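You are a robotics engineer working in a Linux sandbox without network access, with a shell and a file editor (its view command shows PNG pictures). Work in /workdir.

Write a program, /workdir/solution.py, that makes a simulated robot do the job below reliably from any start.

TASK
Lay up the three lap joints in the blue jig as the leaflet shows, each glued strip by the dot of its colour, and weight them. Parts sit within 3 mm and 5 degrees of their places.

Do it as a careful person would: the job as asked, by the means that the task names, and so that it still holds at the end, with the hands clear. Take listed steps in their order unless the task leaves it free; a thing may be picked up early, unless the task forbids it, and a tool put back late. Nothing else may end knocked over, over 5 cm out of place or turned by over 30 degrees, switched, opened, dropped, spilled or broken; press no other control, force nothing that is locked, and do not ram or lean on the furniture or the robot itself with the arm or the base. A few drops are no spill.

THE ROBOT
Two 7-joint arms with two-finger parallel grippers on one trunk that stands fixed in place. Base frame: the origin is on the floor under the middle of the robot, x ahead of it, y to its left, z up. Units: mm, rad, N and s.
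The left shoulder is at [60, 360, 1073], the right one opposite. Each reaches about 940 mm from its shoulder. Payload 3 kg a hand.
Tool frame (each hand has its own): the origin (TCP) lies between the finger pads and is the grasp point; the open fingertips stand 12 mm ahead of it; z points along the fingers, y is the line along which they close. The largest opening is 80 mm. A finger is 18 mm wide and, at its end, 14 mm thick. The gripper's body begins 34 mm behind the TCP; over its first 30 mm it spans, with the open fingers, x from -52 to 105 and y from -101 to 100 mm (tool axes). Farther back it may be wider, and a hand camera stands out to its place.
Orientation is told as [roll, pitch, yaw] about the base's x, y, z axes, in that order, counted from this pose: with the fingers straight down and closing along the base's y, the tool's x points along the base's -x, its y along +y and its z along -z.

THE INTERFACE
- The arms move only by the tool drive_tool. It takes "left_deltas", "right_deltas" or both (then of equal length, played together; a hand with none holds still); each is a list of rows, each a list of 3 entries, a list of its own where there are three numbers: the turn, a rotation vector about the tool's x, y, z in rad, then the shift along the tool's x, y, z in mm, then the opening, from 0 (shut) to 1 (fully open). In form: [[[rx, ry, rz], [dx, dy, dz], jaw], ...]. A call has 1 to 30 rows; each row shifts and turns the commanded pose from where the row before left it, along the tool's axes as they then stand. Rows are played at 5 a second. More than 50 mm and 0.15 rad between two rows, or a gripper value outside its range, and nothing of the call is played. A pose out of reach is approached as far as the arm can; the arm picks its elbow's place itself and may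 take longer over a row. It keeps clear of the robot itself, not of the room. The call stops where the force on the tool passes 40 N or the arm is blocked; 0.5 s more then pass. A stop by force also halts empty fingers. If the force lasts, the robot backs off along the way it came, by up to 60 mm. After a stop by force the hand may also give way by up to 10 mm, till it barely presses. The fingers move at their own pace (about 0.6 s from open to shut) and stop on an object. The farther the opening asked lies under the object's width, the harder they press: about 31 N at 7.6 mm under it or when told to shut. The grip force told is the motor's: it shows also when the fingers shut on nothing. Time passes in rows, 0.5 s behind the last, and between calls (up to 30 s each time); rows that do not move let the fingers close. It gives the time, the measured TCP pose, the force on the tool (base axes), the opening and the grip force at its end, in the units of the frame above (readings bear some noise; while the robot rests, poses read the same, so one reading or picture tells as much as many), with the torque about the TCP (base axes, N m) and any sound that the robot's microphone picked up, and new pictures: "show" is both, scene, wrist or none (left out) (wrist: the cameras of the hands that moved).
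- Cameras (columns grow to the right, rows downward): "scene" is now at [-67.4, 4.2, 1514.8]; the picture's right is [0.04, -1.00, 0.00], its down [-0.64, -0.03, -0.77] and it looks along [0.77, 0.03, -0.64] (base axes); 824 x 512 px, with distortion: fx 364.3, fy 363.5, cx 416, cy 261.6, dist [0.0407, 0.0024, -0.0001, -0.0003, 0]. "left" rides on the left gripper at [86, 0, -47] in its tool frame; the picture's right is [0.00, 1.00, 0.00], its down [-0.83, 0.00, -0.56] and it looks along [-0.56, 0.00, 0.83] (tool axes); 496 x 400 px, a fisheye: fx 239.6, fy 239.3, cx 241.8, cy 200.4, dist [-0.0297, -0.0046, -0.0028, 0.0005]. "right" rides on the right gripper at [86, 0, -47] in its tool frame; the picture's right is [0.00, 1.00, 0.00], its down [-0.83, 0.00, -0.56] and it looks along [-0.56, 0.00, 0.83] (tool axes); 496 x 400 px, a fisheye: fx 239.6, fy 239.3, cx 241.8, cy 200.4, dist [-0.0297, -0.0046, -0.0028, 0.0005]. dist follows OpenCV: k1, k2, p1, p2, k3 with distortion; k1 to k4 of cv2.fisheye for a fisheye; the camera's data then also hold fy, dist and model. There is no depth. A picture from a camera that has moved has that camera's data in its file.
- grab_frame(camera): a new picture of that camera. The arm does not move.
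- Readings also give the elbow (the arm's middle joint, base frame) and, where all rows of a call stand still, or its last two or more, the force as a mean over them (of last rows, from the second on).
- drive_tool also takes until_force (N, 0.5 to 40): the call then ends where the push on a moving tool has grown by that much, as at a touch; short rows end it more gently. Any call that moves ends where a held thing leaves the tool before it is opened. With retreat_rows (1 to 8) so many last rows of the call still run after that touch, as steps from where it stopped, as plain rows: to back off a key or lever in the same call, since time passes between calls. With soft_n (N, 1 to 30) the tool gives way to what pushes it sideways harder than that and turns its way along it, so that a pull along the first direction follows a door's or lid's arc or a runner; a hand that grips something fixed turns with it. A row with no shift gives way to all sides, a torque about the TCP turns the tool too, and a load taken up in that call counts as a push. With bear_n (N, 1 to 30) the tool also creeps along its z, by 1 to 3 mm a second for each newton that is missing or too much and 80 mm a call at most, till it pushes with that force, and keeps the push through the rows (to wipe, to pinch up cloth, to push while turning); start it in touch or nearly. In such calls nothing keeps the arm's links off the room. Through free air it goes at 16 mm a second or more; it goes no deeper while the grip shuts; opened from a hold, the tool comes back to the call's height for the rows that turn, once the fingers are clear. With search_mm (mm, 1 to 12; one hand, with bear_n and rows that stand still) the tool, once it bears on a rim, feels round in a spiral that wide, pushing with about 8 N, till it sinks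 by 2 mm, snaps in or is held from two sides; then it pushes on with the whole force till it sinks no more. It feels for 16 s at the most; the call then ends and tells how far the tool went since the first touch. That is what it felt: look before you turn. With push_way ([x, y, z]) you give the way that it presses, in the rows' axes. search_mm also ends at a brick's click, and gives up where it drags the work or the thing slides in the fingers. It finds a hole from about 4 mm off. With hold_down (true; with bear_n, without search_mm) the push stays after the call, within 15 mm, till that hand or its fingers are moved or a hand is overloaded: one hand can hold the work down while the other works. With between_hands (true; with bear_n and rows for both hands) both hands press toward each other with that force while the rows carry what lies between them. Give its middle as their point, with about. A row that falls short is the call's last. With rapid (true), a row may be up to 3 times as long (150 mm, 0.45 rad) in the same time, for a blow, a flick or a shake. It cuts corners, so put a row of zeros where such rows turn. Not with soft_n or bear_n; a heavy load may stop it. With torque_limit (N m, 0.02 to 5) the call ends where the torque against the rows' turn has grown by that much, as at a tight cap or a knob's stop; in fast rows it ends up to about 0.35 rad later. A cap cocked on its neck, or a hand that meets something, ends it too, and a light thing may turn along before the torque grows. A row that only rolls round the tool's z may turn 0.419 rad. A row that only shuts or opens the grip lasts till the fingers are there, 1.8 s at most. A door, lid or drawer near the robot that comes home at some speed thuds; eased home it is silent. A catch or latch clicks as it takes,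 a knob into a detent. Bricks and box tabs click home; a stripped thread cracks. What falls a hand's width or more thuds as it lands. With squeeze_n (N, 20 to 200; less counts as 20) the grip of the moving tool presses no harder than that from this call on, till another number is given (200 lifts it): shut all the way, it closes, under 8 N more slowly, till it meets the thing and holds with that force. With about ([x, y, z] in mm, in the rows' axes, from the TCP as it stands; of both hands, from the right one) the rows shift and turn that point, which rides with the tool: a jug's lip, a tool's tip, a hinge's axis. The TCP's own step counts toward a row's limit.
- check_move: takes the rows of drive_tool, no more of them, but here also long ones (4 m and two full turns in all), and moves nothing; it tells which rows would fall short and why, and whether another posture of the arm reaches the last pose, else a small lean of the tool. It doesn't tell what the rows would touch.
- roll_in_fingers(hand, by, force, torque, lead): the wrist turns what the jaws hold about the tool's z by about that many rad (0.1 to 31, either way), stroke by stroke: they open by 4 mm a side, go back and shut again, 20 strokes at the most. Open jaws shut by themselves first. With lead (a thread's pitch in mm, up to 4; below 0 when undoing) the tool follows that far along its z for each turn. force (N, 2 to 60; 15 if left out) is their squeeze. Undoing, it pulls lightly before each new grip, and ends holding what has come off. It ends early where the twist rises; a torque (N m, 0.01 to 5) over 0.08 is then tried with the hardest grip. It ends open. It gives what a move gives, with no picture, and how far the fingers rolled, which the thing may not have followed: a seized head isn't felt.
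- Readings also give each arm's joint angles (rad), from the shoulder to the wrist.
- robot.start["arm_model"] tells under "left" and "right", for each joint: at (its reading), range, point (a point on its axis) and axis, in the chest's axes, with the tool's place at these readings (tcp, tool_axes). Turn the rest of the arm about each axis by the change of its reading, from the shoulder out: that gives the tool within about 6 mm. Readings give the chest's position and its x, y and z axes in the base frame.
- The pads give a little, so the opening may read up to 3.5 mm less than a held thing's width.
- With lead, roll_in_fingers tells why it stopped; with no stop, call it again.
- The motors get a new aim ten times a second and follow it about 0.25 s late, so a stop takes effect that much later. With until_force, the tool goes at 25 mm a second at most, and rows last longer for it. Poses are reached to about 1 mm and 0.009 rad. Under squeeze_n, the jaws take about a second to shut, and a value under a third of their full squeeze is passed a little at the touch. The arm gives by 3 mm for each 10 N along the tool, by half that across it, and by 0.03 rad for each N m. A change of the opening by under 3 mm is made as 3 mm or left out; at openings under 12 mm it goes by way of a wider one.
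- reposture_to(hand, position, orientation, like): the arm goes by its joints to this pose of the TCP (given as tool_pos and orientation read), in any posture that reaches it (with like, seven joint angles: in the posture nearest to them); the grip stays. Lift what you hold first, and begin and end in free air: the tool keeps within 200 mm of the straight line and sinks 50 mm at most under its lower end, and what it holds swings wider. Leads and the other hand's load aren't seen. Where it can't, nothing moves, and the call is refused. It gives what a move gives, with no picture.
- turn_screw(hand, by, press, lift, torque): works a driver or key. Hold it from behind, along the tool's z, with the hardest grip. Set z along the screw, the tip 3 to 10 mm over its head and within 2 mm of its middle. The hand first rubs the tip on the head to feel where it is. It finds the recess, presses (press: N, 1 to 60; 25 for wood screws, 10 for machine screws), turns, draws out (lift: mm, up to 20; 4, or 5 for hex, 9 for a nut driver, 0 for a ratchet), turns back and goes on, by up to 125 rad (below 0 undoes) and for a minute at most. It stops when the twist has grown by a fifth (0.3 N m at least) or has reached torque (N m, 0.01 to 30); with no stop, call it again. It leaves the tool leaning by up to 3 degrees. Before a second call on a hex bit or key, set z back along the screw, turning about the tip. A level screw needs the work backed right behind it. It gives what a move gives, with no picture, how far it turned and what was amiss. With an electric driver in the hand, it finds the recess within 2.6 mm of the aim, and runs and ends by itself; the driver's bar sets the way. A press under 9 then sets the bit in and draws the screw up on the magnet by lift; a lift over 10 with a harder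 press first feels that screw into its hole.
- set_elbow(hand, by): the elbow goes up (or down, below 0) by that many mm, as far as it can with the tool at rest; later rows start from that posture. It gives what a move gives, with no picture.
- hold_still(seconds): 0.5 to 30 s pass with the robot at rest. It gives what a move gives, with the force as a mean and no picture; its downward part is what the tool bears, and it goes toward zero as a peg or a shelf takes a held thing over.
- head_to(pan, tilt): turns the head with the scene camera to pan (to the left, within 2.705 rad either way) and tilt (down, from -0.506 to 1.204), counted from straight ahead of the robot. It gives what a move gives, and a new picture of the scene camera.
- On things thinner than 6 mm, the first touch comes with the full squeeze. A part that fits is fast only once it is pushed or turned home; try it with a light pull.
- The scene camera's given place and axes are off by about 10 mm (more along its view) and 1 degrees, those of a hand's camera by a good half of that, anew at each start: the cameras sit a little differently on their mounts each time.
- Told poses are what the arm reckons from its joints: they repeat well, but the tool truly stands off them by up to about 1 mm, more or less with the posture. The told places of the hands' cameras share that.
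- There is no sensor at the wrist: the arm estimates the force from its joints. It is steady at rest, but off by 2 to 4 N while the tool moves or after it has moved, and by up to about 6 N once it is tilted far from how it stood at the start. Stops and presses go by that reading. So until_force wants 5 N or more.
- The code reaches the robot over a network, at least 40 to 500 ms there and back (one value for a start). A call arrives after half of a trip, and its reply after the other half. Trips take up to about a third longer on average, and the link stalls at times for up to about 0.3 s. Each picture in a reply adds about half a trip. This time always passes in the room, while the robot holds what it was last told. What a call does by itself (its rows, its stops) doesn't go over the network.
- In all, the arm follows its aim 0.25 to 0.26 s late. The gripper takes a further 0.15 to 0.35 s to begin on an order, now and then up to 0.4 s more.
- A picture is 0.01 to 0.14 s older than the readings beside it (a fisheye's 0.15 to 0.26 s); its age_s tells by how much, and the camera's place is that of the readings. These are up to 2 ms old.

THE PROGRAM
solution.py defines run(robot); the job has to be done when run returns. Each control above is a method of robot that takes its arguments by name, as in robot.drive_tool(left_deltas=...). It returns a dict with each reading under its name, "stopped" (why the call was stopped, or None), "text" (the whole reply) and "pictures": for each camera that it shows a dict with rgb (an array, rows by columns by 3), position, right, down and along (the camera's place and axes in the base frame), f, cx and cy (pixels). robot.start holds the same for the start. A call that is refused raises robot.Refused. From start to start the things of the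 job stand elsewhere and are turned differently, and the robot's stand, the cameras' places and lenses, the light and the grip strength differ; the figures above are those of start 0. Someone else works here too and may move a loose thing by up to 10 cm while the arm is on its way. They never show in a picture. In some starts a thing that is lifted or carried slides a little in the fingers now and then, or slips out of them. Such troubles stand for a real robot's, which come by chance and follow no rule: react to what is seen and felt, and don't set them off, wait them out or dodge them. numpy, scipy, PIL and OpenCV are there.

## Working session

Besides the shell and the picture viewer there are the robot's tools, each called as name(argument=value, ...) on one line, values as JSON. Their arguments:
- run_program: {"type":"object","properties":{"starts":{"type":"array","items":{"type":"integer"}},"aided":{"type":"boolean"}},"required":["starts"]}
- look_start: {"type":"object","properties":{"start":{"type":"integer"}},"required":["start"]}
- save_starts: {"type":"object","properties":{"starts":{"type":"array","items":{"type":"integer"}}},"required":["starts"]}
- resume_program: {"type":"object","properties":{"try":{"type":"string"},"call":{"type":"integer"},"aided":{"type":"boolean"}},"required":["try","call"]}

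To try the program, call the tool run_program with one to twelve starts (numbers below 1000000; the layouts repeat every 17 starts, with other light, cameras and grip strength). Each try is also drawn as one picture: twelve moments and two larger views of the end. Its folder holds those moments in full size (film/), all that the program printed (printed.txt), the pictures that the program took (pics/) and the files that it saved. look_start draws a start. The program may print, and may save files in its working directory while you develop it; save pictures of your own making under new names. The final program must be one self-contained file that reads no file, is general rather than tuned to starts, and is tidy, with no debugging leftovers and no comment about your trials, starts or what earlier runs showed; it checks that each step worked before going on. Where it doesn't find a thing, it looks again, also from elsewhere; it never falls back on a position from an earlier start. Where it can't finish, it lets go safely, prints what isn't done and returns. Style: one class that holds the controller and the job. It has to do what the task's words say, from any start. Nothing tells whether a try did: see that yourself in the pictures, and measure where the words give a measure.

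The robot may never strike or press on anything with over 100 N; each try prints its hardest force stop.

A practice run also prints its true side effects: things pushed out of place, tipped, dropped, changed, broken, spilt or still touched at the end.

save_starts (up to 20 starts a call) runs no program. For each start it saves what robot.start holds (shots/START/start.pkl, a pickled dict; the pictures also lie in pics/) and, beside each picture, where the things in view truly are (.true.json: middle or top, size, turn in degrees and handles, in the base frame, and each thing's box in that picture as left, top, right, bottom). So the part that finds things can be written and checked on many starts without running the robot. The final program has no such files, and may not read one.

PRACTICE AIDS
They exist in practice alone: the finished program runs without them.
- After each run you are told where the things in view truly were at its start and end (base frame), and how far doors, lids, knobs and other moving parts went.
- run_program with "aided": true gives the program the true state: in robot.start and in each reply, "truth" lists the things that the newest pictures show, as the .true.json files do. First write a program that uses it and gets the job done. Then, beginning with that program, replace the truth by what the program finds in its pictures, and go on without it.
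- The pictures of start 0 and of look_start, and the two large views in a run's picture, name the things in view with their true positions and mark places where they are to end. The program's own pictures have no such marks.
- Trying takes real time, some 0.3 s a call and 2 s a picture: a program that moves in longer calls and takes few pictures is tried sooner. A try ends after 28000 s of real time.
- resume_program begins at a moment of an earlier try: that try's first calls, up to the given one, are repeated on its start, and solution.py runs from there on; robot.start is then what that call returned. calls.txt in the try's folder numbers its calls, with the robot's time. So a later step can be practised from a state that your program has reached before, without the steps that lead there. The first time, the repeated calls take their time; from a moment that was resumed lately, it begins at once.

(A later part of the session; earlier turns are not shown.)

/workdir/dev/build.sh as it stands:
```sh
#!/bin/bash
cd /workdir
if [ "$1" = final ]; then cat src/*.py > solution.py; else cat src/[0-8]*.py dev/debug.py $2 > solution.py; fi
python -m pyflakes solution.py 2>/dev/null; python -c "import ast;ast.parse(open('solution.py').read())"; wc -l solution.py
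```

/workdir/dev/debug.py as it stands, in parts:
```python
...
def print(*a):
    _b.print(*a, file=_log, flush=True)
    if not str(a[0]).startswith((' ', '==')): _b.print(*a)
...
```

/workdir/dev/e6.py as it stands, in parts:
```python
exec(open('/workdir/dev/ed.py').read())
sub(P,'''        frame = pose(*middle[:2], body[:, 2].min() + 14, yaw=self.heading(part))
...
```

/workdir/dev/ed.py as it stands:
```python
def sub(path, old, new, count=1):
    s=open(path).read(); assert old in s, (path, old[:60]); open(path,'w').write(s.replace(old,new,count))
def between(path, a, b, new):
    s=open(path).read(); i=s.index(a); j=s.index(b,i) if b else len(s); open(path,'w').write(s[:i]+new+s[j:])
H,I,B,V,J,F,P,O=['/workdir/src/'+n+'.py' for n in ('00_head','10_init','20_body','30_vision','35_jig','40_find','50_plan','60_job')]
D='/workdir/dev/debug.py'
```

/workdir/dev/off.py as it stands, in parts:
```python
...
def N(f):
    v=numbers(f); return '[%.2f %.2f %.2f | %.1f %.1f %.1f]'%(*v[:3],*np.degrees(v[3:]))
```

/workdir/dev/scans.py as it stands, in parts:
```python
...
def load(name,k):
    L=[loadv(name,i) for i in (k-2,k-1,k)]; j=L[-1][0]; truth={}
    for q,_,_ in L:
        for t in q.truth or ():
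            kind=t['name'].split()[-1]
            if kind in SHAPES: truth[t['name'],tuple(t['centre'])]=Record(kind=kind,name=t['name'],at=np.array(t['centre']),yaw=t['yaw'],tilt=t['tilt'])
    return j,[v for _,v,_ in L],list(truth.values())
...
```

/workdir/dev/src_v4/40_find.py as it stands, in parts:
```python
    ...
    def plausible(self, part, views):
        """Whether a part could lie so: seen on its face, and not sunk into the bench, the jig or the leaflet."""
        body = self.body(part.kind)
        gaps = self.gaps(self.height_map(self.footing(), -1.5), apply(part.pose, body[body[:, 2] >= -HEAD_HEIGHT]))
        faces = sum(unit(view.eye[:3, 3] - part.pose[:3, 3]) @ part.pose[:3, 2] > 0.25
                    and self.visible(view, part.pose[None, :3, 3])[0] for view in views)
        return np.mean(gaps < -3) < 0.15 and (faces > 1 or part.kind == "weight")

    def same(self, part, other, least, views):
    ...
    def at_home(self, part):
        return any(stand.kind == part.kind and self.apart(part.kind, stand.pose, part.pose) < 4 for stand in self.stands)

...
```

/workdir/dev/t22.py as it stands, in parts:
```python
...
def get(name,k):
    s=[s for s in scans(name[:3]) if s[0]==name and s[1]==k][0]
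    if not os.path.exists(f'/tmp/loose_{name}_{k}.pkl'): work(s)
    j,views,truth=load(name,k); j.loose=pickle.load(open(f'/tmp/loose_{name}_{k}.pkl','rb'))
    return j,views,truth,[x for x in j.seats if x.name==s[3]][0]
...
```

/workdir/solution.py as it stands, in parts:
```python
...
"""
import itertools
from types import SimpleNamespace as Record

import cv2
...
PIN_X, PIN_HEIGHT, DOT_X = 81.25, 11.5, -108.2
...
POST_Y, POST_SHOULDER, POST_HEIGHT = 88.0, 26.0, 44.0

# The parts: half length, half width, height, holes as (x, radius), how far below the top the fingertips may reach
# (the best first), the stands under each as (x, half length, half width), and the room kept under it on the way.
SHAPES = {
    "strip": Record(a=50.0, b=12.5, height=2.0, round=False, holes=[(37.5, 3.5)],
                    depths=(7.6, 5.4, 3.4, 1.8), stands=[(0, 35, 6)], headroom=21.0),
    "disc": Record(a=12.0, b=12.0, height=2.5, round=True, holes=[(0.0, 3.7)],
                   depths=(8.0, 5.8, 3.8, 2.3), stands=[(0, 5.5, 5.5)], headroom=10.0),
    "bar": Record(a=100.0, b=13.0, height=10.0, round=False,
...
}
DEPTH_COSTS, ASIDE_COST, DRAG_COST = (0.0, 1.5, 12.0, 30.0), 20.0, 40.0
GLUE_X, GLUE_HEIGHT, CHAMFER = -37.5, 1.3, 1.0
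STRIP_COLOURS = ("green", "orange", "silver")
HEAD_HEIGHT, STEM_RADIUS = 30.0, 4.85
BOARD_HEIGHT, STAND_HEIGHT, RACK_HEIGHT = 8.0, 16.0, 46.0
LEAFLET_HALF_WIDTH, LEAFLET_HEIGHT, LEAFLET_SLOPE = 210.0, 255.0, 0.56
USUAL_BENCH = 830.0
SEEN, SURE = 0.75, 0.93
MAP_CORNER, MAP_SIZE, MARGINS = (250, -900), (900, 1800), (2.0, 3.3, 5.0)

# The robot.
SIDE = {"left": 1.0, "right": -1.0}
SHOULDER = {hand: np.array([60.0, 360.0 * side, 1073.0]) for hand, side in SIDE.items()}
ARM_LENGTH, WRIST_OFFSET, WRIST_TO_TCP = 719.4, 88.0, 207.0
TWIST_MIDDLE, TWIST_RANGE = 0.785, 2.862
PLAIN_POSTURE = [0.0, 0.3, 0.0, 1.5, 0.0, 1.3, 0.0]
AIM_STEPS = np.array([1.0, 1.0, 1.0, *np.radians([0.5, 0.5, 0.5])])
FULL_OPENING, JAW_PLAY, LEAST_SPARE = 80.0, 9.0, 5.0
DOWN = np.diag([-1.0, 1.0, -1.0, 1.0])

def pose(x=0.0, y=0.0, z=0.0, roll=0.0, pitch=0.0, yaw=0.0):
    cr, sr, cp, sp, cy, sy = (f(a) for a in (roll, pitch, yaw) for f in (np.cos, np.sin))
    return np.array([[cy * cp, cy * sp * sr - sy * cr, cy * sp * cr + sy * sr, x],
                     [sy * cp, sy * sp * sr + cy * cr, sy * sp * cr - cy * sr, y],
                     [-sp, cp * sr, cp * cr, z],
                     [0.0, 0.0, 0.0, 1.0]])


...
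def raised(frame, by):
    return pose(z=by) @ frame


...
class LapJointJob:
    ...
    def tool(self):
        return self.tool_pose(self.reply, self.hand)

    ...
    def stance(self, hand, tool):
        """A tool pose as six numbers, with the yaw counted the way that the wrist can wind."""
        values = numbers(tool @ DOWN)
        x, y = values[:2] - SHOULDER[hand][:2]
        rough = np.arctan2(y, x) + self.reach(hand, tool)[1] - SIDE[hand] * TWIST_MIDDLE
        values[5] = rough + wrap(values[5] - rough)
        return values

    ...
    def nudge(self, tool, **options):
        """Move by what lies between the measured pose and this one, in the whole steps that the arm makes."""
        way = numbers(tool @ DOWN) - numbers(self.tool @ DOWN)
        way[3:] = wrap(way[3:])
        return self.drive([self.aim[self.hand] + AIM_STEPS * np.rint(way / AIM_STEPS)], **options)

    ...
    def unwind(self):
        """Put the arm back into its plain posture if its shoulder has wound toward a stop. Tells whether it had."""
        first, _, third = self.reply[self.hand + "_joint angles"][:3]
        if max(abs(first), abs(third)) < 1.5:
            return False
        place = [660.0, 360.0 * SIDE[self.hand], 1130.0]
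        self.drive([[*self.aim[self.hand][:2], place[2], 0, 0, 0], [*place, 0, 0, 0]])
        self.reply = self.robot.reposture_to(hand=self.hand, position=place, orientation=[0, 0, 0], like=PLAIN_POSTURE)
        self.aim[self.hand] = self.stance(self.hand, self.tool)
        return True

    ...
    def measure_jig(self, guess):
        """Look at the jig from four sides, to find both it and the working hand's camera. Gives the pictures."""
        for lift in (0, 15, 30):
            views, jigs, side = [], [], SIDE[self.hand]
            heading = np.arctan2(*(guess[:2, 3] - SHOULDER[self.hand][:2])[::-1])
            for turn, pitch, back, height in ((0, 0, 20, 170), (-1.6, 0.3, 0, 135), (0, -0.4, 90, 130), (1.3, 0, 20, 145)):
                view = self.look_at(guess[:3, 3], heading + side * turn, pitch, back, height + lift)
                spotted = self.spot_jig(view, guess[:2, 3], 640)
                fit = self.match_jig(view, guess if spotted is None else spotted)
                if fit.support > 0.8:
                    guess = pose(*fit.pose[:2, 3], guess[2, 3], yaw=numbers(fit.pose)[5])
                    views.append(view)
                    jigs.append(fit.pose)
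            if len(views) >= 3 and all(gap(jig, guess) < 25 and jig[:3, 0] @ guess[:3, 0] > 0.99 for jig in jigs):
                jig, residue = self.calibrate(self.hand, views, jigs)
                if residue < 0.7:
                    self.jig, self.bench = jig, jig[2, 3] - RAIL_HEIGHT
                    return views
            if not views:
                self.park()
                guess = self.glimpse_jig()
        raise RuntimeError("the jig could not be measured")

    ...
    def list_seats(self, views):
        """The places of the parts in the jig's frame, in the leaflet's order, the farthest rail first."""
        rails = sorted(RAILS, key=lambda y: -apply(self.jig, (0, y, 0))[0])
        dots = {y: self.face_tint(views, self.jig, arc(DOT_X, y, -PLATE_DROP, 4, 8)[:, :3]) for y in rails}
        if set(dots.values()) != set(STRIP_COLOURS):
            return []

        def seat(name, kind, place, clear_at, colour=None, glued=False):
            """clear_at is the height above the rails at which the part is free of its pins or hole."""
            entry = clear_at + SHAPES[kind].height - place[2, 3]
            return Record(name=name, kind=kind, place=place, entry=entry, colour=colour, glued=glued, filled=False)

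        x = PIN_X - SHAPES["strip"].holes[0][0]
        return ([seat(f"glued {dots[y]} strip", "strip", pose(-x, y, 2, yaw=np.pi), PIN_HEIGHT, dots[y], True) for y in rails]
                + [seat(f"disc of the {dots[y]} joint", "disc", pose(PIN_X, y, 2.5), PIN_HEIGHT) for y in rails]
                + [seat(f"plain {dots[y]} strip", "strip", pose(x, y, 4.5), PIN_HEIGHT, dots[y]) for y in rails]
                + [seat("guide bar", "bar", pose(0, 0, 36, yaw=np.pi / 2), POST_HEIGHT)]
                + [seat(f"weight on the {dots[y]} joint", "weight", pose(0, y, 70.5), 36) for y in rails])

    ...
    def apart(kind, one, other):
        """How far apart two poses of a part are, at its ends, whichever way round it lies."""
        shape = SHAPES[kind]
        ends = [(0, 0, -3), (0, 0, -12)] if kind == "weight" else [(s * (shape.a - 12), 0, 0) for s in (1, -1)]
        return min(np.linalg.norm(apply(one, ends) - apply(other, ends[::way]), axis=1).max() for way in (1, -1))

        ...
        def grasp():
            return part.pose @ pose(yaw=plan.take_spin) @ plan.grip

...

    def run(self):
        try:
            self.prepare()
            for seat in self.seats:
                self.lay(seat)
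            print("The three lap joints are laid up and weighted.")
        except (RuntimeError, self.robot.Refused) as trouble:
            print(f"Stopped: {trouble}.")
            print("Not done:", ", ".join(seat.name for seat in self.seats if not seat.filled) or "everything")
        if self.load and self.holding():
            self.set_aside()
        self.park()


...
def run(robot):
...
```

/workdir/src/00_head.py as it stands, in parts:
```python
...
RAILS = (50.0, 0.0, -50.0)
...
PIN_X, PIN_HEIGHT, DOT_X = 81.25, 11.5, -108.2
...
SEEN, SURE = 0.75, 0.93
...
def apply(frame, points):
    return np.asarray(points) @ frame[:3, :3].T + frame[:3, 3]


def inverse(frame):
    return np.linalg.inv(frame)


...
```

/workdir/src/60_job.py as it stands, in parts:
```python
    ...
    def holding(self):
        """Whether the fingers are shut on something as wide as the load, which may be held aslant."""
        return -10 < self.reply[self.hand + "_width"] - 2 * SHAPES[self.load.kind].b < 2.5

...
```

```bash
cd /workdir; cat dev/t22.py; sed -n 120,170p runs/026_start15/log.txt | cut -c1-210
```

```text
from scans import *
from multiprocessing import Pool
cv2.setNumThreads(1)
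def work(s):
    name,k,spot,lay=s; j,views,truth=load(name,k); seat=[x for x in j.seats if x.name==lay][0]
    j.loose=[p for p in j.loose if j.at_home(p)]; j.survey(views,spot,seat)
    pickle.dump(j.loose,open(f'/tmp/loose_{name}_{k}.pkl','wb'))
def get(name,k):
    s=[s for s in scans(name[:3]) if s[0]==name and s[1]==k][0]
    if not os.path.exists(f'/tmp/loose_{name}_{k}.pkl'): work(s)
    j,views,truth=load(name,k); j.loose=pickle.load(open(f'/tmp/loose_{name}_{k}.pkl','rb'))
    return j,views,truth,[x for x in j.seats if x.name==s[3]][0]
def show(j,views,p,extra=()):
    c=p.pose[:3,3]; G=j.ground(0,p); i,k=np.rint(c[:2]-MAP_CORNER).astype(int)
    g=G[k-100:k+100,i-100:i+100]; im=cv2.applyColorMap(np.clip((g-j.bench)*5,0,255).astype(np.uint8),cv2.COLORMAP_VIRIDIS)[...,::-1]
    im=cv2.resize(im,None,fx=2,fy=2,interpolation=cv2.INTER_NEAREST)
    top,_,_=j.from_above(views[0],c[:2],c[2],200,0.5); top=np.clip(top,0,255).astype(np.uint8)
    for pts,col in [(apply(p.pose,j.body(p.kind)),(255,0,0))]+list(extra):
        for q in pts: cv2.circle(im,tuple(np.rint((q[:2]-c[:2]+100)*2).astype(int)),1,col,-1)
    return [im,top]
if __name__=='__main__':
    ims=[]
    for a in sys.argv[1:]:
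        name,k=a.split(':'); j,views,truth,seat=get(name,int(k))
        for p in j.parts_for(seat):
            if j.at_home(p): continue
            t0=time.time(); pl=[j.plan(p,j.jig@seat.place),j.plan(p)]; print(a,[q and (round(q.cost),q.hand,N(q.grip@DOWN)) for q in pl],'%.0fs'%(time.time()-t0))
            if not any(pl):
                t0=time.time(); d=j.plan_drag(p); print('   ',d and (d.shift.round(),d.hand,N(d.press@DOWN)),'%.0fs'%(time.time()-t0))
                ims+=show(j,views,p,[(apply(pose(*d.shift)@p.pose,j.body(p.kind)),(255,255,255))] if d else [])
    if ims: save(ims,cols=4)
   t140.7 l [709.60 -43.60 859.20 | -0.2 -0.0 -90.0] miss [ 0.2 -0.8  0.4 -3.   0.   1.9] F [1.6, -1.2, -0.1] w 34.0 sp 42 q [ 0.49  0.95  0.1   1.16 -0.09  1.04 -0.97]  
   t142.5 l [709.50 -43.70 899.40 | -0.2 -0.1 -90.0] miss [ 0.1 -0.9  0.6 -3.  -2.   1.9] F [1.0, -1.1, -0.2] w 34.0 sp 42 q [ 0.48  0.9   0.11  1.15 -0.09  1.1  -0.98]  
    v26 fit close jig [709.22 -100.50 854.12 | 0.0 -0.2 -90.1] d [0.17 -0.25 -0.04 | 0.0 -0.2 -0.0] sup 0.91 35
    v26 fit strip [709.20 -56.78 855.57 | -0.0 0.9 89.9] d [-0.03 0.07 -0.54 | -0.0 0.9 -0.0] sup 0.94 [1.  1.  1.  1.  0.7]
      lies 1.1
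== LAY glued silver strip
  TAKE left cost 2.5 grip [14.00 0.00 4.40 | 0.0 -0.0 180.0] spins 0 0 part [744.07 104.25 849.03 | 0.0 0.0 86.4]
   t145.3 l [744.40 117.30 928.40 | 0.0 -0.2 -93.7] miss [-0.6 -0.9  0.6  0.  -4.  -1.2] F [1.3, -0.8, -0.6] w 34.0 sp 78 q [ 0.26  0.7   0.11  1.41 -0.08  1.03 -1.25]  
    v27 fit strip [745.04 104.46 848.33 | 0.0 0.0 86.2] d [-0.73 0.05 -0.70 | 0.0 0.0 -0.2] sup 1.00 [1. 1. 1. 1. 1.]
   t148.9 l [746.30 118.50 874.50 | 0.0 -0.0 -93.6] miss [ 0.3 -0.7 -0.3  0.   0.  -0.2] F [1.0, -1.7, 0.2] w 34.0 sp 80 q [ 0.26  0.78  0.1   1.42 -0.09  0.94 -1.25]  
    v28 fit strip [745.04 104.26 847.78 | 0.0 0.2 86.2] d [-0.20 -0.01 -0.55 | 0.0 0.2 -0.0] sup 1.00 [1. 1. 1. 1. 1.]
   t151.0 l [746.50 118.70 863.40 | 0.0 -0.0 -93.6] miss [ 0.5 -0.5  0.6  0.   0.  -0.2] F [0.9, -2.7, 0.3] w 34.0 sp 80 q [ 0.26  0.8   0.1   1.42 -0.09  0.93 -1.25]  
   t152.8 l [745.00 118.30 852.40 | 0.0 -0.0 -93.6] miss [ 0.  -0.9  0.6  0.   0.  -0.2] F [2.1, -1.9, 1.2] w 34.0 sp 81 q [ 0.26  0.81  0.1   1.43 -0.09  0.91 -1.24]  
   t154.0 l [745.00 118.30 852.50 | 0.0 -0.1 -93.6] miss [ 0.  -0.9  0.7  0.  -2.  -0.2] F [2.0, -1.9, 1.2] w 24.0 sp 81 q [ 0.26  0.81  0.1   1.43 -0.09  0.91 -1.24]  
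  taken
   t155.4 l [745.40 118.50 873.90 | 0.1 -0.0 -93.5] miss [ 0.4 -0.7  0.4  2.   0.   1.8] F [1.2, -1.7, -0.2] w 24.0 sp 81 q [ 0.26  0.78  0.11  1.43 -0.09  0.94 -1.24]  
   t160.4 l [660.30 -43.10 894.00 | 0.1 -0.0 -90.1] miss [0. 0. 0. 0. 0. 0.] F [0.9, -0.5, 0.1] w 0.0 sp 84 q [ 0.5   0.74  0.12  1.45 -0.09  0.96 -0.93] NOT THERE DROPPED (practice) 
   t161.2 l [660.50 -43.40 928.10 | -0.2 -0.1 -90.1] miss [ 0.2 -0.3 -0.6 -6.  -2.   0. ] F [1.0, -0.6, -0.6] w 0.0 sp 80 q [ 0.5   0.69  0.12  1.43 -0.09  1.03 -0.94]  
   t165.3 l [665.50 1.60 1000.40 | -0.1 6.1 0.0] miss [ 0.1  0.5  0.6 -2.   6.   0. ] F [0.5, -1.8, -0.7] w 80.0 sp 69 q [ 0.6   0.61 -0.11  1.35  0.12  1.27  0.47]  
   t168.2 l [599.70 -25.40 980.60 | -0.2 -16.7 17.4] miss [ 0.2  0.1  0.8 -4.   9.   4. ] F [0.0, -1.4, 0.6] w 80.0 sp 170 q [ 0.9   0.37 -0.26  1.87 -0.21  0.75  1.11]  
   t172.5 l [679.80 9.90 960.30 | -0.2 0.1 -57.2] miss [-0.2  0.4  0.5 -4.   2.   1. ] F [-0.4, -0.9, 0.7] w 80.0 sp 88 q [ 0.5   0.61  0.02  1.47 -0.01  1.06 -0.48]  
  detect [685.43   1.1 ] v31 22.4s lacking []
      strip silver True [759.16 -145.74 854.11 | -17.7 -0.1 -90.2] sup 0.87 False
      TRUE glued aluminium strip [681.0, -16.0, 845.0] yaw -90.0 tilt 0 [844.0, 847.0] in jig [-84. -28.  -9.]
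  TAKE rightaside cost 18.3 grip [26.91 -1.27 3.92 | -18.3 -9.5 -176.9] spins 0 0 part [759.16 -145.74 854.11 | -17.7 -0.1 -90.2]
   t202.5 l [429.30 480.40 1129.30 | -0.5 0.1 0.2] miss [-0.7  0.4 -0.7 -9.   2.   3. ] F [0.9, 0.3, -0.1] w 80.0 sp 319 q [ 0.07 -0.56 -0.33  2.44 -0.17  1.25 -0.15]  
   t203.3 r [429.70 -480.40 1128.80 | 0.3 0.1 -0.1] miss [-0.3 -0.4 -1.2  5.   2.  -2. ] F [-0.5, -0.4, 1.1] w 80.0 sp 319 q [-0.24 -0.53 -0.06  2.44 -0.03  1.23 -0.29]  
   t207.6 r [758.70 -172.40 928.40 | -0.1 -10.1 90.1] miss [-0.3  0.2 -1.   4.7 -3.5  4.9] F [-0.1, -0.6, -0.1] w 34.2 sp 90 q [ 0.07  0.67  0.2   1.49  0.06  0.95 -1.38]  
    v32 fit strip [756.33 -147.43 855.34 | -16.3 0.4 -90.3] d [-0.29 -0.06 0.31 | 1.4 0.5 0.1] sup 0.65 [1.  0.5 0.8 0.6 0.4]
   t211.0 r [756.20 -173.50 881.40 | -1.6 -10.6 89.7] miss [ 0.2  0.1 -1.   3.9 -3.8 -2.1] F [-1.2, 0.2, 2.1] w 34.2 sp 101 q [ 0.07  0.72  0.2   1.55  0.06  0.82 -1.39]  
    v33 fit strip [756.12 -147.62 855.74 | -14.3 0.1 -90.2] d [0.19 -0.31 0.32 | 2.0 -0.3 0.0] sup 0.64 [1.  0.5 0.6 0.8 0.4]
   t212.9 r [755.50 -174.30 871.20 | -3.8 -10.1 91.0] miss [-0.5  0.3 -0.2  0.8 -3.5  2.4] F [-1.9, 0.1, 2.0] w 34.2 sp 108 q [ 0.07  0.72  0.19  1.58  0.05  0.75 -1.4 ]  
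   t214.8 r [755.50 -174.30 859.70 | -3.8 -10.1 90.5] miss [-0.5  0.3 -0.7  0.8 -3.5  2.2] F [-0.6, 0.6, 1.8] w 34.2 sp 108 q [ 0.08  0.74  0.19  1.58  0.05  0.73 -1.4 ]  
   t215.9 r [757.50 -175.00 860.60 | -3.7 -10.1 90.2] miss [ 1.5 -0.4  0.2  2.8 -3.5 -2.8] F [4.3, 0.3, 0.4] w 16.0 sp 106 q [ 0.08  0.74  0.19  1.58  0.05  0.73 -1.39]  
  taken
   !!set aside
   t217.9 r [755.50 -173.80 895.50 | -3.6 -9.9 90.3] miss [-0.5  0.8 -1.   3.8 -0.5 -0.8] F [-2.8, 0.3, -13.1] w 16.0 sp 108 q [ 0.07  0.68  0.19  1.58  0.04  0.79 -1.38]  
   t218.8 r [756.70 -174.40 895.30 | -3.4 -10.1 90.4] miss [-0.8  0.6 -1.2  5.  -1.   4. ] F [-3.2, 1.1, -12.0] w 16.0 sp 106 q [ 0.07  0.68  0.2   1.57  0.05  0.8  -1.39]  
      truth glued laminate strip [758.0, -57.0, 873.0] -91.0 9 [864.0, 882.0]
    v34 fit strip [756.71 -146.85 890.97 | -14.6 0.1 -90.4] d [-0.19 -0.33 0.19 | -0.1 0.1 -0.1] sup 0.46 [0.1 0.8 0.4 0.6]
    v34 fit strip [756.71 -146.85 890.97 | -14.6 0.1 -90.4] d [-0.19 -0.33 0.19 | -0.1 0.1 -0.1] sup 0.46 [0.1 0.8 0.4 0.6]
    v34 fit strip [757.05 -134.83 887.20 | -8.6 -18.7 -90.9] d [0.05 -0.04 -0.46 | 5.9 -0.5 0.3] sup 0.88 [0.9 0.8 1.  0.9]
   !!slid v34 [-12.22 0.91 -3.38 | 6.7 -17.9 -5.5]
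   t221.4 r [757.00 -174.20 912.10 | -3.5 -10.1 90.2] miss [-0.5  0.8 -0.9  3.   0.   0. ] F [-1.5, 1.1, -12.7] w 16.0 sp 105 q [ 0.07  0.66  0.2   1.57  0.05  0.82 -1.38]  
   t222.8 r [757.80 -187.40 917.00 | 2.1 -28.8 87.4] miss [ 0.4  0.4  1.  -8.2 -0.2 -8.2] F [0.1, 0.0, -10.8] w 16.0 sp 102 q [-0.15  0.71  0.37  1.54  0.34  0.9  -1.61]  
   t224.5 r [757.60 -188.90 901.20 | 2.2 -28.5 87.7] miss [0. 0. 0. 0. 0. 0.] F [0.9, -1.6, -10.1] w 16.0 sp 102 q [-0.15  0.73  0.37  1.54  0.33  0.88 -1.62] NOT THERE stopped in row 3 (right hand): the force 
   t226.0 r [757.20 -187.90 899.60 | 2.3 -28.2 87.8] miss [0. 0. 0. 0. 0. 0.] F [-0.3, -0.7, -9.0] w 16.0 sp 102 q [-0.14  0.73  0.37  1.54  0.33  0.88 -1.62] NOT THERE stopped in row 5 (right hand): the force 
   t227.1 r [756.90 -186.70 899.70 | 2.8 -28.5 88.0] miss [-0.3  1.2  0.1  9.  -5.   3. ] F [-0.8, 0.1, 2.6] w 34.0 sp 100 q [-0.14  0.74  0.37  1.53  0.33  0.9  -1.62]  
   t228.9 r [757.00 -188.20 938.90 | 2.9 -28.6 88.0] miss [-0.2 -0.3 -0.7 11.  -7.   3. ] F [-0.7, -0.7, 0.9] w 34.0 sp 98 q [-0.16  0.68  0.38  1.52  0.33  0.96 -1.6 ]  
   t229.8 r [756.90 -188.10 938.70 | 2.9 -28.7 88.0] miss [-0.3 -0.2 -0.9 11.  -9.   3. ] F [-1.0, -0.9, 1.1] w 34.0 sp 98 q [-0.16  0.68  0.38  1.52  0.33  0.96 -1.6 ]  
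   t234.7 r [738.50 -188.50 999.50 | 0.5 6.2 0.4] miss [ 1.1 -0.7 -0.3  9.   8.   7. ] F [0.7, -1.2, 0.4] w 80.0 sp 70 q [ 0.3   0.61 -0.08  1.36  0.08  1.28  0.2 ]  
```

```bash
cd /workdir; cp -r src dev/src_v5; python - <<'E'
exec(open('/workdir/dev/ed.py').read())
sub(O,'''        """Whether the fingers are shut on something as wide as the load, which may be held aslant."""
        return -10 <''','''        """Whether the fingers are shut on something as wide as the load."""
        return -5 <''')
sub(F,'''        return np.mean(gaps < -3) < 0.15 and (faces > 1 or part.kind == "weight")
''','''        return (np.mean(gaps < -3) < 0.15 and (faces > 1 or part.kind == "weight")
                and (part.support >= SURE or not self.like_rail(part)))

    def like_rail(self, part):
        """Whether a find may be a bare rail, which with its pin looks much like a silver strip."""
        ends = apply(inverse(self.jig) @ part.pose, [(-40, 0, 0), (40, 0, 0)])
        return part.colour == "silver" and any((np.abs(ends[:, :2] - (0, y)) < (PIN_X + 15, 8)).all() for y in RAILS)
''')
E
dev/build.sh; cd dev; rm -f /tmp/loose_026_start15_*; cat scans.py | head -40; python - <<'E'
from t22 import *
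j,views,truth,seat=get('026_start15',31)
for p in j.loose:
    if not j.at_home(p): print(p.kind,p.colour,p.glued,N(p.pose),p.support,p.level)
E
```

```text
1591 solution.py
# the scans after drops, with the truth
from off import *
import re,os
COL=dict(laminate='green',copper='orange',aluminium='silver')
def scans(*pats):
    out=[]
    for pat in pats:
        for run in sorted(glob.glob(f'/workdir/runs/{pat}*')):
            name=os.path.basename(run); lay=None
            for l in open(run+'/log.txt'):
                if l.startswith('== LAY'): lay=l[7:].strip()
                m=re.match(r'  detect \[(.*?)\] v(\d+)',l)
                if m and lay: out.append((name,int(m[2]),np.array([float(x) for x in m[1].split()]),lay))
    return out
def load(name,k):
    L=[loadv(name,i) for i in (k-2,k-1,k)]; j=L[-1][0]; truth={}
    for q,_,_ in L:
        for t in q.truth or ():
            kind=t['name'].split()[-1]
            if kind in SHAPES: truth[t['name'],tuple(t['centre'])]=Record(kind=kind,name=t['name'],at=np.array(t['centre']),yaw=t['yaw'],tilt=t['tilt'])
    return j,[v for _,v,_ in L],list(truth.values())
def centre(p): return apply(p.pose,(0,0,-SHAPES[p.kind].height/2))
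def match(p,truth):
    for t in truth:
        if t.kind==p.kind and np.linalg.norm(centre(p)-t.at)<(9 if p.kind=='weight' else 4.5):
            if p.kind in('strip','bar') and abs(wrap(2*(numbers(p.pose)[5]-np.radians(t.yaw))))>0.2: continue
            return t
```

```bash
cd /workdir; dev/build.sh final; awk 'length>120{print FILENAME":"FNR": "length": "$0}' src/*.py; python - <<'E'
import re
s=open('/workdir/solution.py').read()
for n in re.findall(r'def (\w+)',s):
    if len(re.findall(r'\b'+n+r'\b',s))<2: print('unused def',n)
head=s[:s.index('def pose')]
for n in set(re.findall(r'\b[A-Z][A-Z_]{2,}\b',head)):
    if len(re.findall(r'\b'+n+r'\b',s))<2: print('unused const',n)
for n in set(re.findall(r'self\.(\w+) = ',s)):
    if len(re.findall(r'self\.'+n+r'\b',s))<3: print('attr',n)
E
grep -h "calibrated" runs/01[79]*/log.txt runs/022*/log.txt | awk '{print $4}' | sort -n | sed -n '1p;$p'; grep -l unwound runs/*/log.txt
```

```text
1487 solution.py
src/35_jig.py:71: 123:             for turn, pitch, back, height in ((0, 0, 20, 170), (-1.6, 0.3, 0, 135), (0, -0.4, 90, 130), (1.3, 0, 20, 145)):
src/35_jig.py:120: 126:         return ([seat(f"glued {dots[y]} strip", "strip", pose(-x, y, 2, yaw=np.pi), PIN_HEIGHT, dots[y], True) for y in rails]
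src/40_find.py:156: 121:         return any(stand.kind == part.kind and self.apart(part.kind, stand.pose, part.pose) < 4 for stand in self.stands)
src/40_find.py:204: 122:         parts = [part for part in self.loose if part.pose[2, 3] - SHAPES[part.kind].height > self.bench + BOARD_HEIGHT + 4
src/60_job.py:39: 122:         if not self.nudge(raised(grasp(), -4 * shallow), step=2, until_force=7) and self.tool[2, 3] - grasp()[2, 3] > 2.5:
unused def __init__
852.80
855.07
runs/026_start2/log.txt
```

```bash
cd /workdir; python - <<'E'
exec(open('/workdir/dev/ed.py').read())
sub(J,'''        for lift in (0, 15, 30):
            views, jigs, side = [], [], SIDE[self.hand]
''','''        outlooks = (0, 0, 20, 170), (-1.6, 0.3, 0, 135), (0, -0.4, 90, 130), (1.3, 0, 20, 145)
        for lift in (0, 15, 30):
            views, jigs, side = [], [], SIDE[self.hand]
''')
sub(J,'''in ((0, 0, 20, 170), (-1.6, 0.3, 0, 135), (0, -0.4, 90, 130), (1.3, 0, 20, 145)):''','''in outlooks:''')
between(J,'''        x = PIN_X - SHAPES["strip"].holes[0][0]
''',None,'''        x, joints = PIN_X - SHAPES["strip"].holes[0][0], dots.items()
        return ([seat(f"glued {c} strip", "strip", pose(-x, y, 2, yaw=np.pi), PIN_HEIGHT, c, True) for y, c in joints]
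                + [seat(f"disc of the {c} joint", "disc", pose(PIN_X, y, 2.5), PIN_HEIGHT) for y, c in joints]
                + [seat(f"plain {c} strip", "strip", pose(x, y, 4.5), PIN_HEIGHT, c) for y, c in joints]
                + [seat("guide bar", "bar", pose(0, 0, 36, yaw=np.pi / 2), POST_HEIGHT)]
                + [seat(f"weight on the {c} joint", "weight", pose(0, y, 70.5), 36) for y, c in joints])

''')
sub(F,'''        return any(stand.kind == part.kind and self.apart(part.kind, stand.pose, part.pose) < 4 for stand in self.stands)
''','''        """Whether a part lies on one of the stands for its kind."""
        return any(self.apart(part.kind, stand.pose, part.pose) < 4 for stand in self.stands if stand.kind == part.kind)
''')
sub(F,'''        parts = [part for part in self.loose if part.pose[2, 3] - SHAPES[part.kind].height > self.bench + BOARD_HEIGHT + 4
                 or part.kind == "weight"]
''','''        parts = [part for part in self.loose if part.kind == "weight"
                 or part.pose[2, 3] - SHAPES[part.kind].height > self.bench + BOARD_HEIGHT + 4]
''')
sub(O,'''        if not self.nudge(raised(grasp(), -4 * shallow), step=2, until_force=7) and self.tool[2, 3] - grasp()[2, 3] > 2.5:
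''','''        free = self.nudge(raised(grasp(), -4 * shallow), step=2, until_force=7)
        if not free and self.tool[2, 3] - grasp()[2, 3] > 2.5:
''')
sub(B,'''        self.reply = self.robot.reposture_to(hand=self.hand, position=place, orientation=[0, 0, 0], like=PLAIN_POSTURE)
        self.aim[self.hand] = self.stance(self.hand, self.tool)
''','''        with suppress(self.robot.Refused):
            self.reply = self.robot.reposture_to(hand=self.hand, position=place, orientation=[0, 0, 0],
                                                 like=PLAIN_POSTURE)
            self.aim[self.hand] = self.stance(self.hand, self.tool)
''')
sub(H,'''import itertools
''','''import itertools
from contextlib import suppress
''')
between(H,'''# The parts: half length''','''SHAPES = {''','''# The parts: half length, half width, height, holes as (x, radius), how far below the top the fingertips may reach
# (the best first), the stands under each as (x, half length, half width), and the room kept under it on the way.
''')
between(H,'''DEPTH_COSTS, ASIDE_COST''','''# The robot.''','''GLUE_X, GLUE_HEIGHT, CHAMFER = -37.5, 1.3, 1.0
STRIP_COLOURS = ("green", "orange", "silver")
HEAD_HEIGHT, STEM_RADIUS = 30.0, 4.85

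# What else is on the bench. The bench's own height is only a first guess, which the cameras correct.
BOARD_HEIGHT, STAND_HEIGHT, RACK_HEIGHT = 8.0, 16.0, 46.0
LEAFLET_HALF_WIDTH, LEAFLET_HEIGHT, LEAFLET_SLOPE = 210.0, 255.0, 0.56
USUAL_BENCH = 830.0

# The share of an outline that the pictures have to bear out, for a part to count as seen and as surely seen.
SEEN, SURE = 0.75, 0.93

# Planning: the map of heights, the margins kept round things, and the costs of shallower grips and of detours.
MAP_CORNER, MAP_SIZE, MARGINS = (250, -900), (900, 1800), (2.0, 3.3, 5.0)
DEPTH_COSTS, ASIDE_COST, DRAG_COST = (0.0, 1.5, 12.0, 30.0), 20.0, 40.0

''')
sub(O,'''    def run(self):
        try:''','''    def run(self):
        """Do the whole job, or as much of it as can be done, and end with the hands empty and clear."""
        try:''')
sub(O,'''except (RuntimeError, self.robot.Refused) as trouble:''','''except (RuntimeError, np.linalg.LinAlgError, self.robot.Refused) as trouble:''')
E
dev/build.sh final; awk 'length>120{print FILENAME":"FNR": "length": "$0}' src/*.py; sed -n 1,62p solution.py; python -m pycodestyle --max-line-length=120 solution.py 2>&1 | head
```

```text
1500 solution.py
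"""Lay up three lap joints in the blue bonding jig and weight them.

The leaflet's order: glued strips on the pins by their dots, spacer discs on the far pins, plain
strips over disc and glue, the guide bar on its posts, and a weight through each hole of the bar.

Poses are 4 x 4 matrices in the base frame (mm, rad). A part's origin is the middle of its top face;
a strip's x points to its hole. The jig's origin is the middle of its rails' tops, and its x runs
along the rails, away from the dots.
"""
import itertools
from contextlib import suppress
from types import SimpleNamespace as Record

import cv2
import numpy as np
from scipy.ndimage import gaussian_filter1d, maximum_filter
from scipy.spatial.transform import Rotation

# The jig.
RAILS = (50.0, 0.0, -50.0)
RAIL_HEIGHT, PLATE_DROP = 24.0, 9.5
PIN_X, PIN_HEIGHT, DOT_X = 81.25, 11.5, -108.2
GUIDE_X, GUIDE_Y, GUIDE_HEIGHT = 22.0, 16.1, 10.1
POST_Y, POST_SHOULDER, POST_HEIGHT = 88.0, 26.0, 44.0

# The parts: half length, half width, height, holes as (x, radius), how far below the top the fingertips may reach
# (the best first), the stands under each as (x, half length, half width), and the room kept under it on the way.
SHAPES = {
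    "strip": Record(a=50.0, b=12.5, height=2.0, round=False, holes=[(37.5, 3.5)],
                    depths=(7.6, 5.4, 3.4, 1.8), stands=[(0, 35, 6)], headroom=21.0),
    "disc": Record(a=12.0, b=12.0, height=2.5, round=True, holes=[(0.0, 3.7)],
                   depths=(8.0, 5.8, 3.8, 2.3), stands=[(0, 5.5, 5.5)], headroom=10.0),
    "bar": Record(a=100.0, b=13.0, height=10.0, round=False,
                  holes=[(-88.0, 5.6), (-50.0, 6.6), (0.0, 6.6), (50.0, 6.6), (88.0, 5.6)],
                  depths=(14.0, 7.6, 4.0), stands=[(-70, 5, 11), (70, 5, 11)], headroom=14.0),
    "weight": Record(a=14.5, b=14.5, height=66.0, round=True, holes=[],
                     depths=(26.0, 20.0, 14.0, 37.0), stands=[], headroom=20.0),
}
GLUE_X, GLUE_HEIGHT, CHAMFER = -37.5, 1.3, 1.0
STRIP_COLOURS = ("green", "orange", "silver")
HEAD_HEIGHT, STEM_RADIUS = 30.0, 4.85

# What else is on the bench. The bench's own height is only a first guess, which the cameras correct.
BOARD_HEIGHT, STAND_HEIGHT, RACK_HEIGHT = 8.0, 16.0, 46.0
LEAFLET_HALF_WIDTH, LEAFLET_HEIGHT, LEAFLET_SLOPE = 210.0, 255.0, 0.56
USUAL_BENCH = 830.0

# The share of an outline that the pictures have to bear out, for a part to count as seen and as surely seen.
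SEEN, SURE = 0.75, 0.93

# Planning: the map of heights, the margins kept round things, and the costs of shallower grips and of detours.
MAP_CORNER, MAP_SIZE, MARGINS = (250, -900), (900, 1800), (2.0, 3.3, 5.0)
DEPTH_COSTS, ASIDE_COST, DRAG_COST = (0.0, 1.5, 12.0, 30.0), 20.0, 40.0

# The robot.
SIDE = {"left": 1.0, "right": -1.0}
SHOULDER = {hand: np.array([60.0, 360.0 * side, 1073.0]) for hand, side in SIDE.items()}
ARM_LENGTH, WRIST_OFFSET, WRIST_TO_TCP = 719.4, 88.0, 207.0
TWIST_MIDDLE, TWIST_RANGE = 0.785, 2.862
PLAIN_POSTURE = [0.0, 0.3, 0.0, 1.5, 0.0, 1.3, 0.0]
AIM_STEPS = np.array([1.0, 1.0, 1.0, *np.radians([0.5, 0.5, 0.5])])
FULL_OPENING, JAW_PLAY, LEAST_SPARE = 80.0, 9.0, 5.0
python3.13: No module named pycodestyle
```

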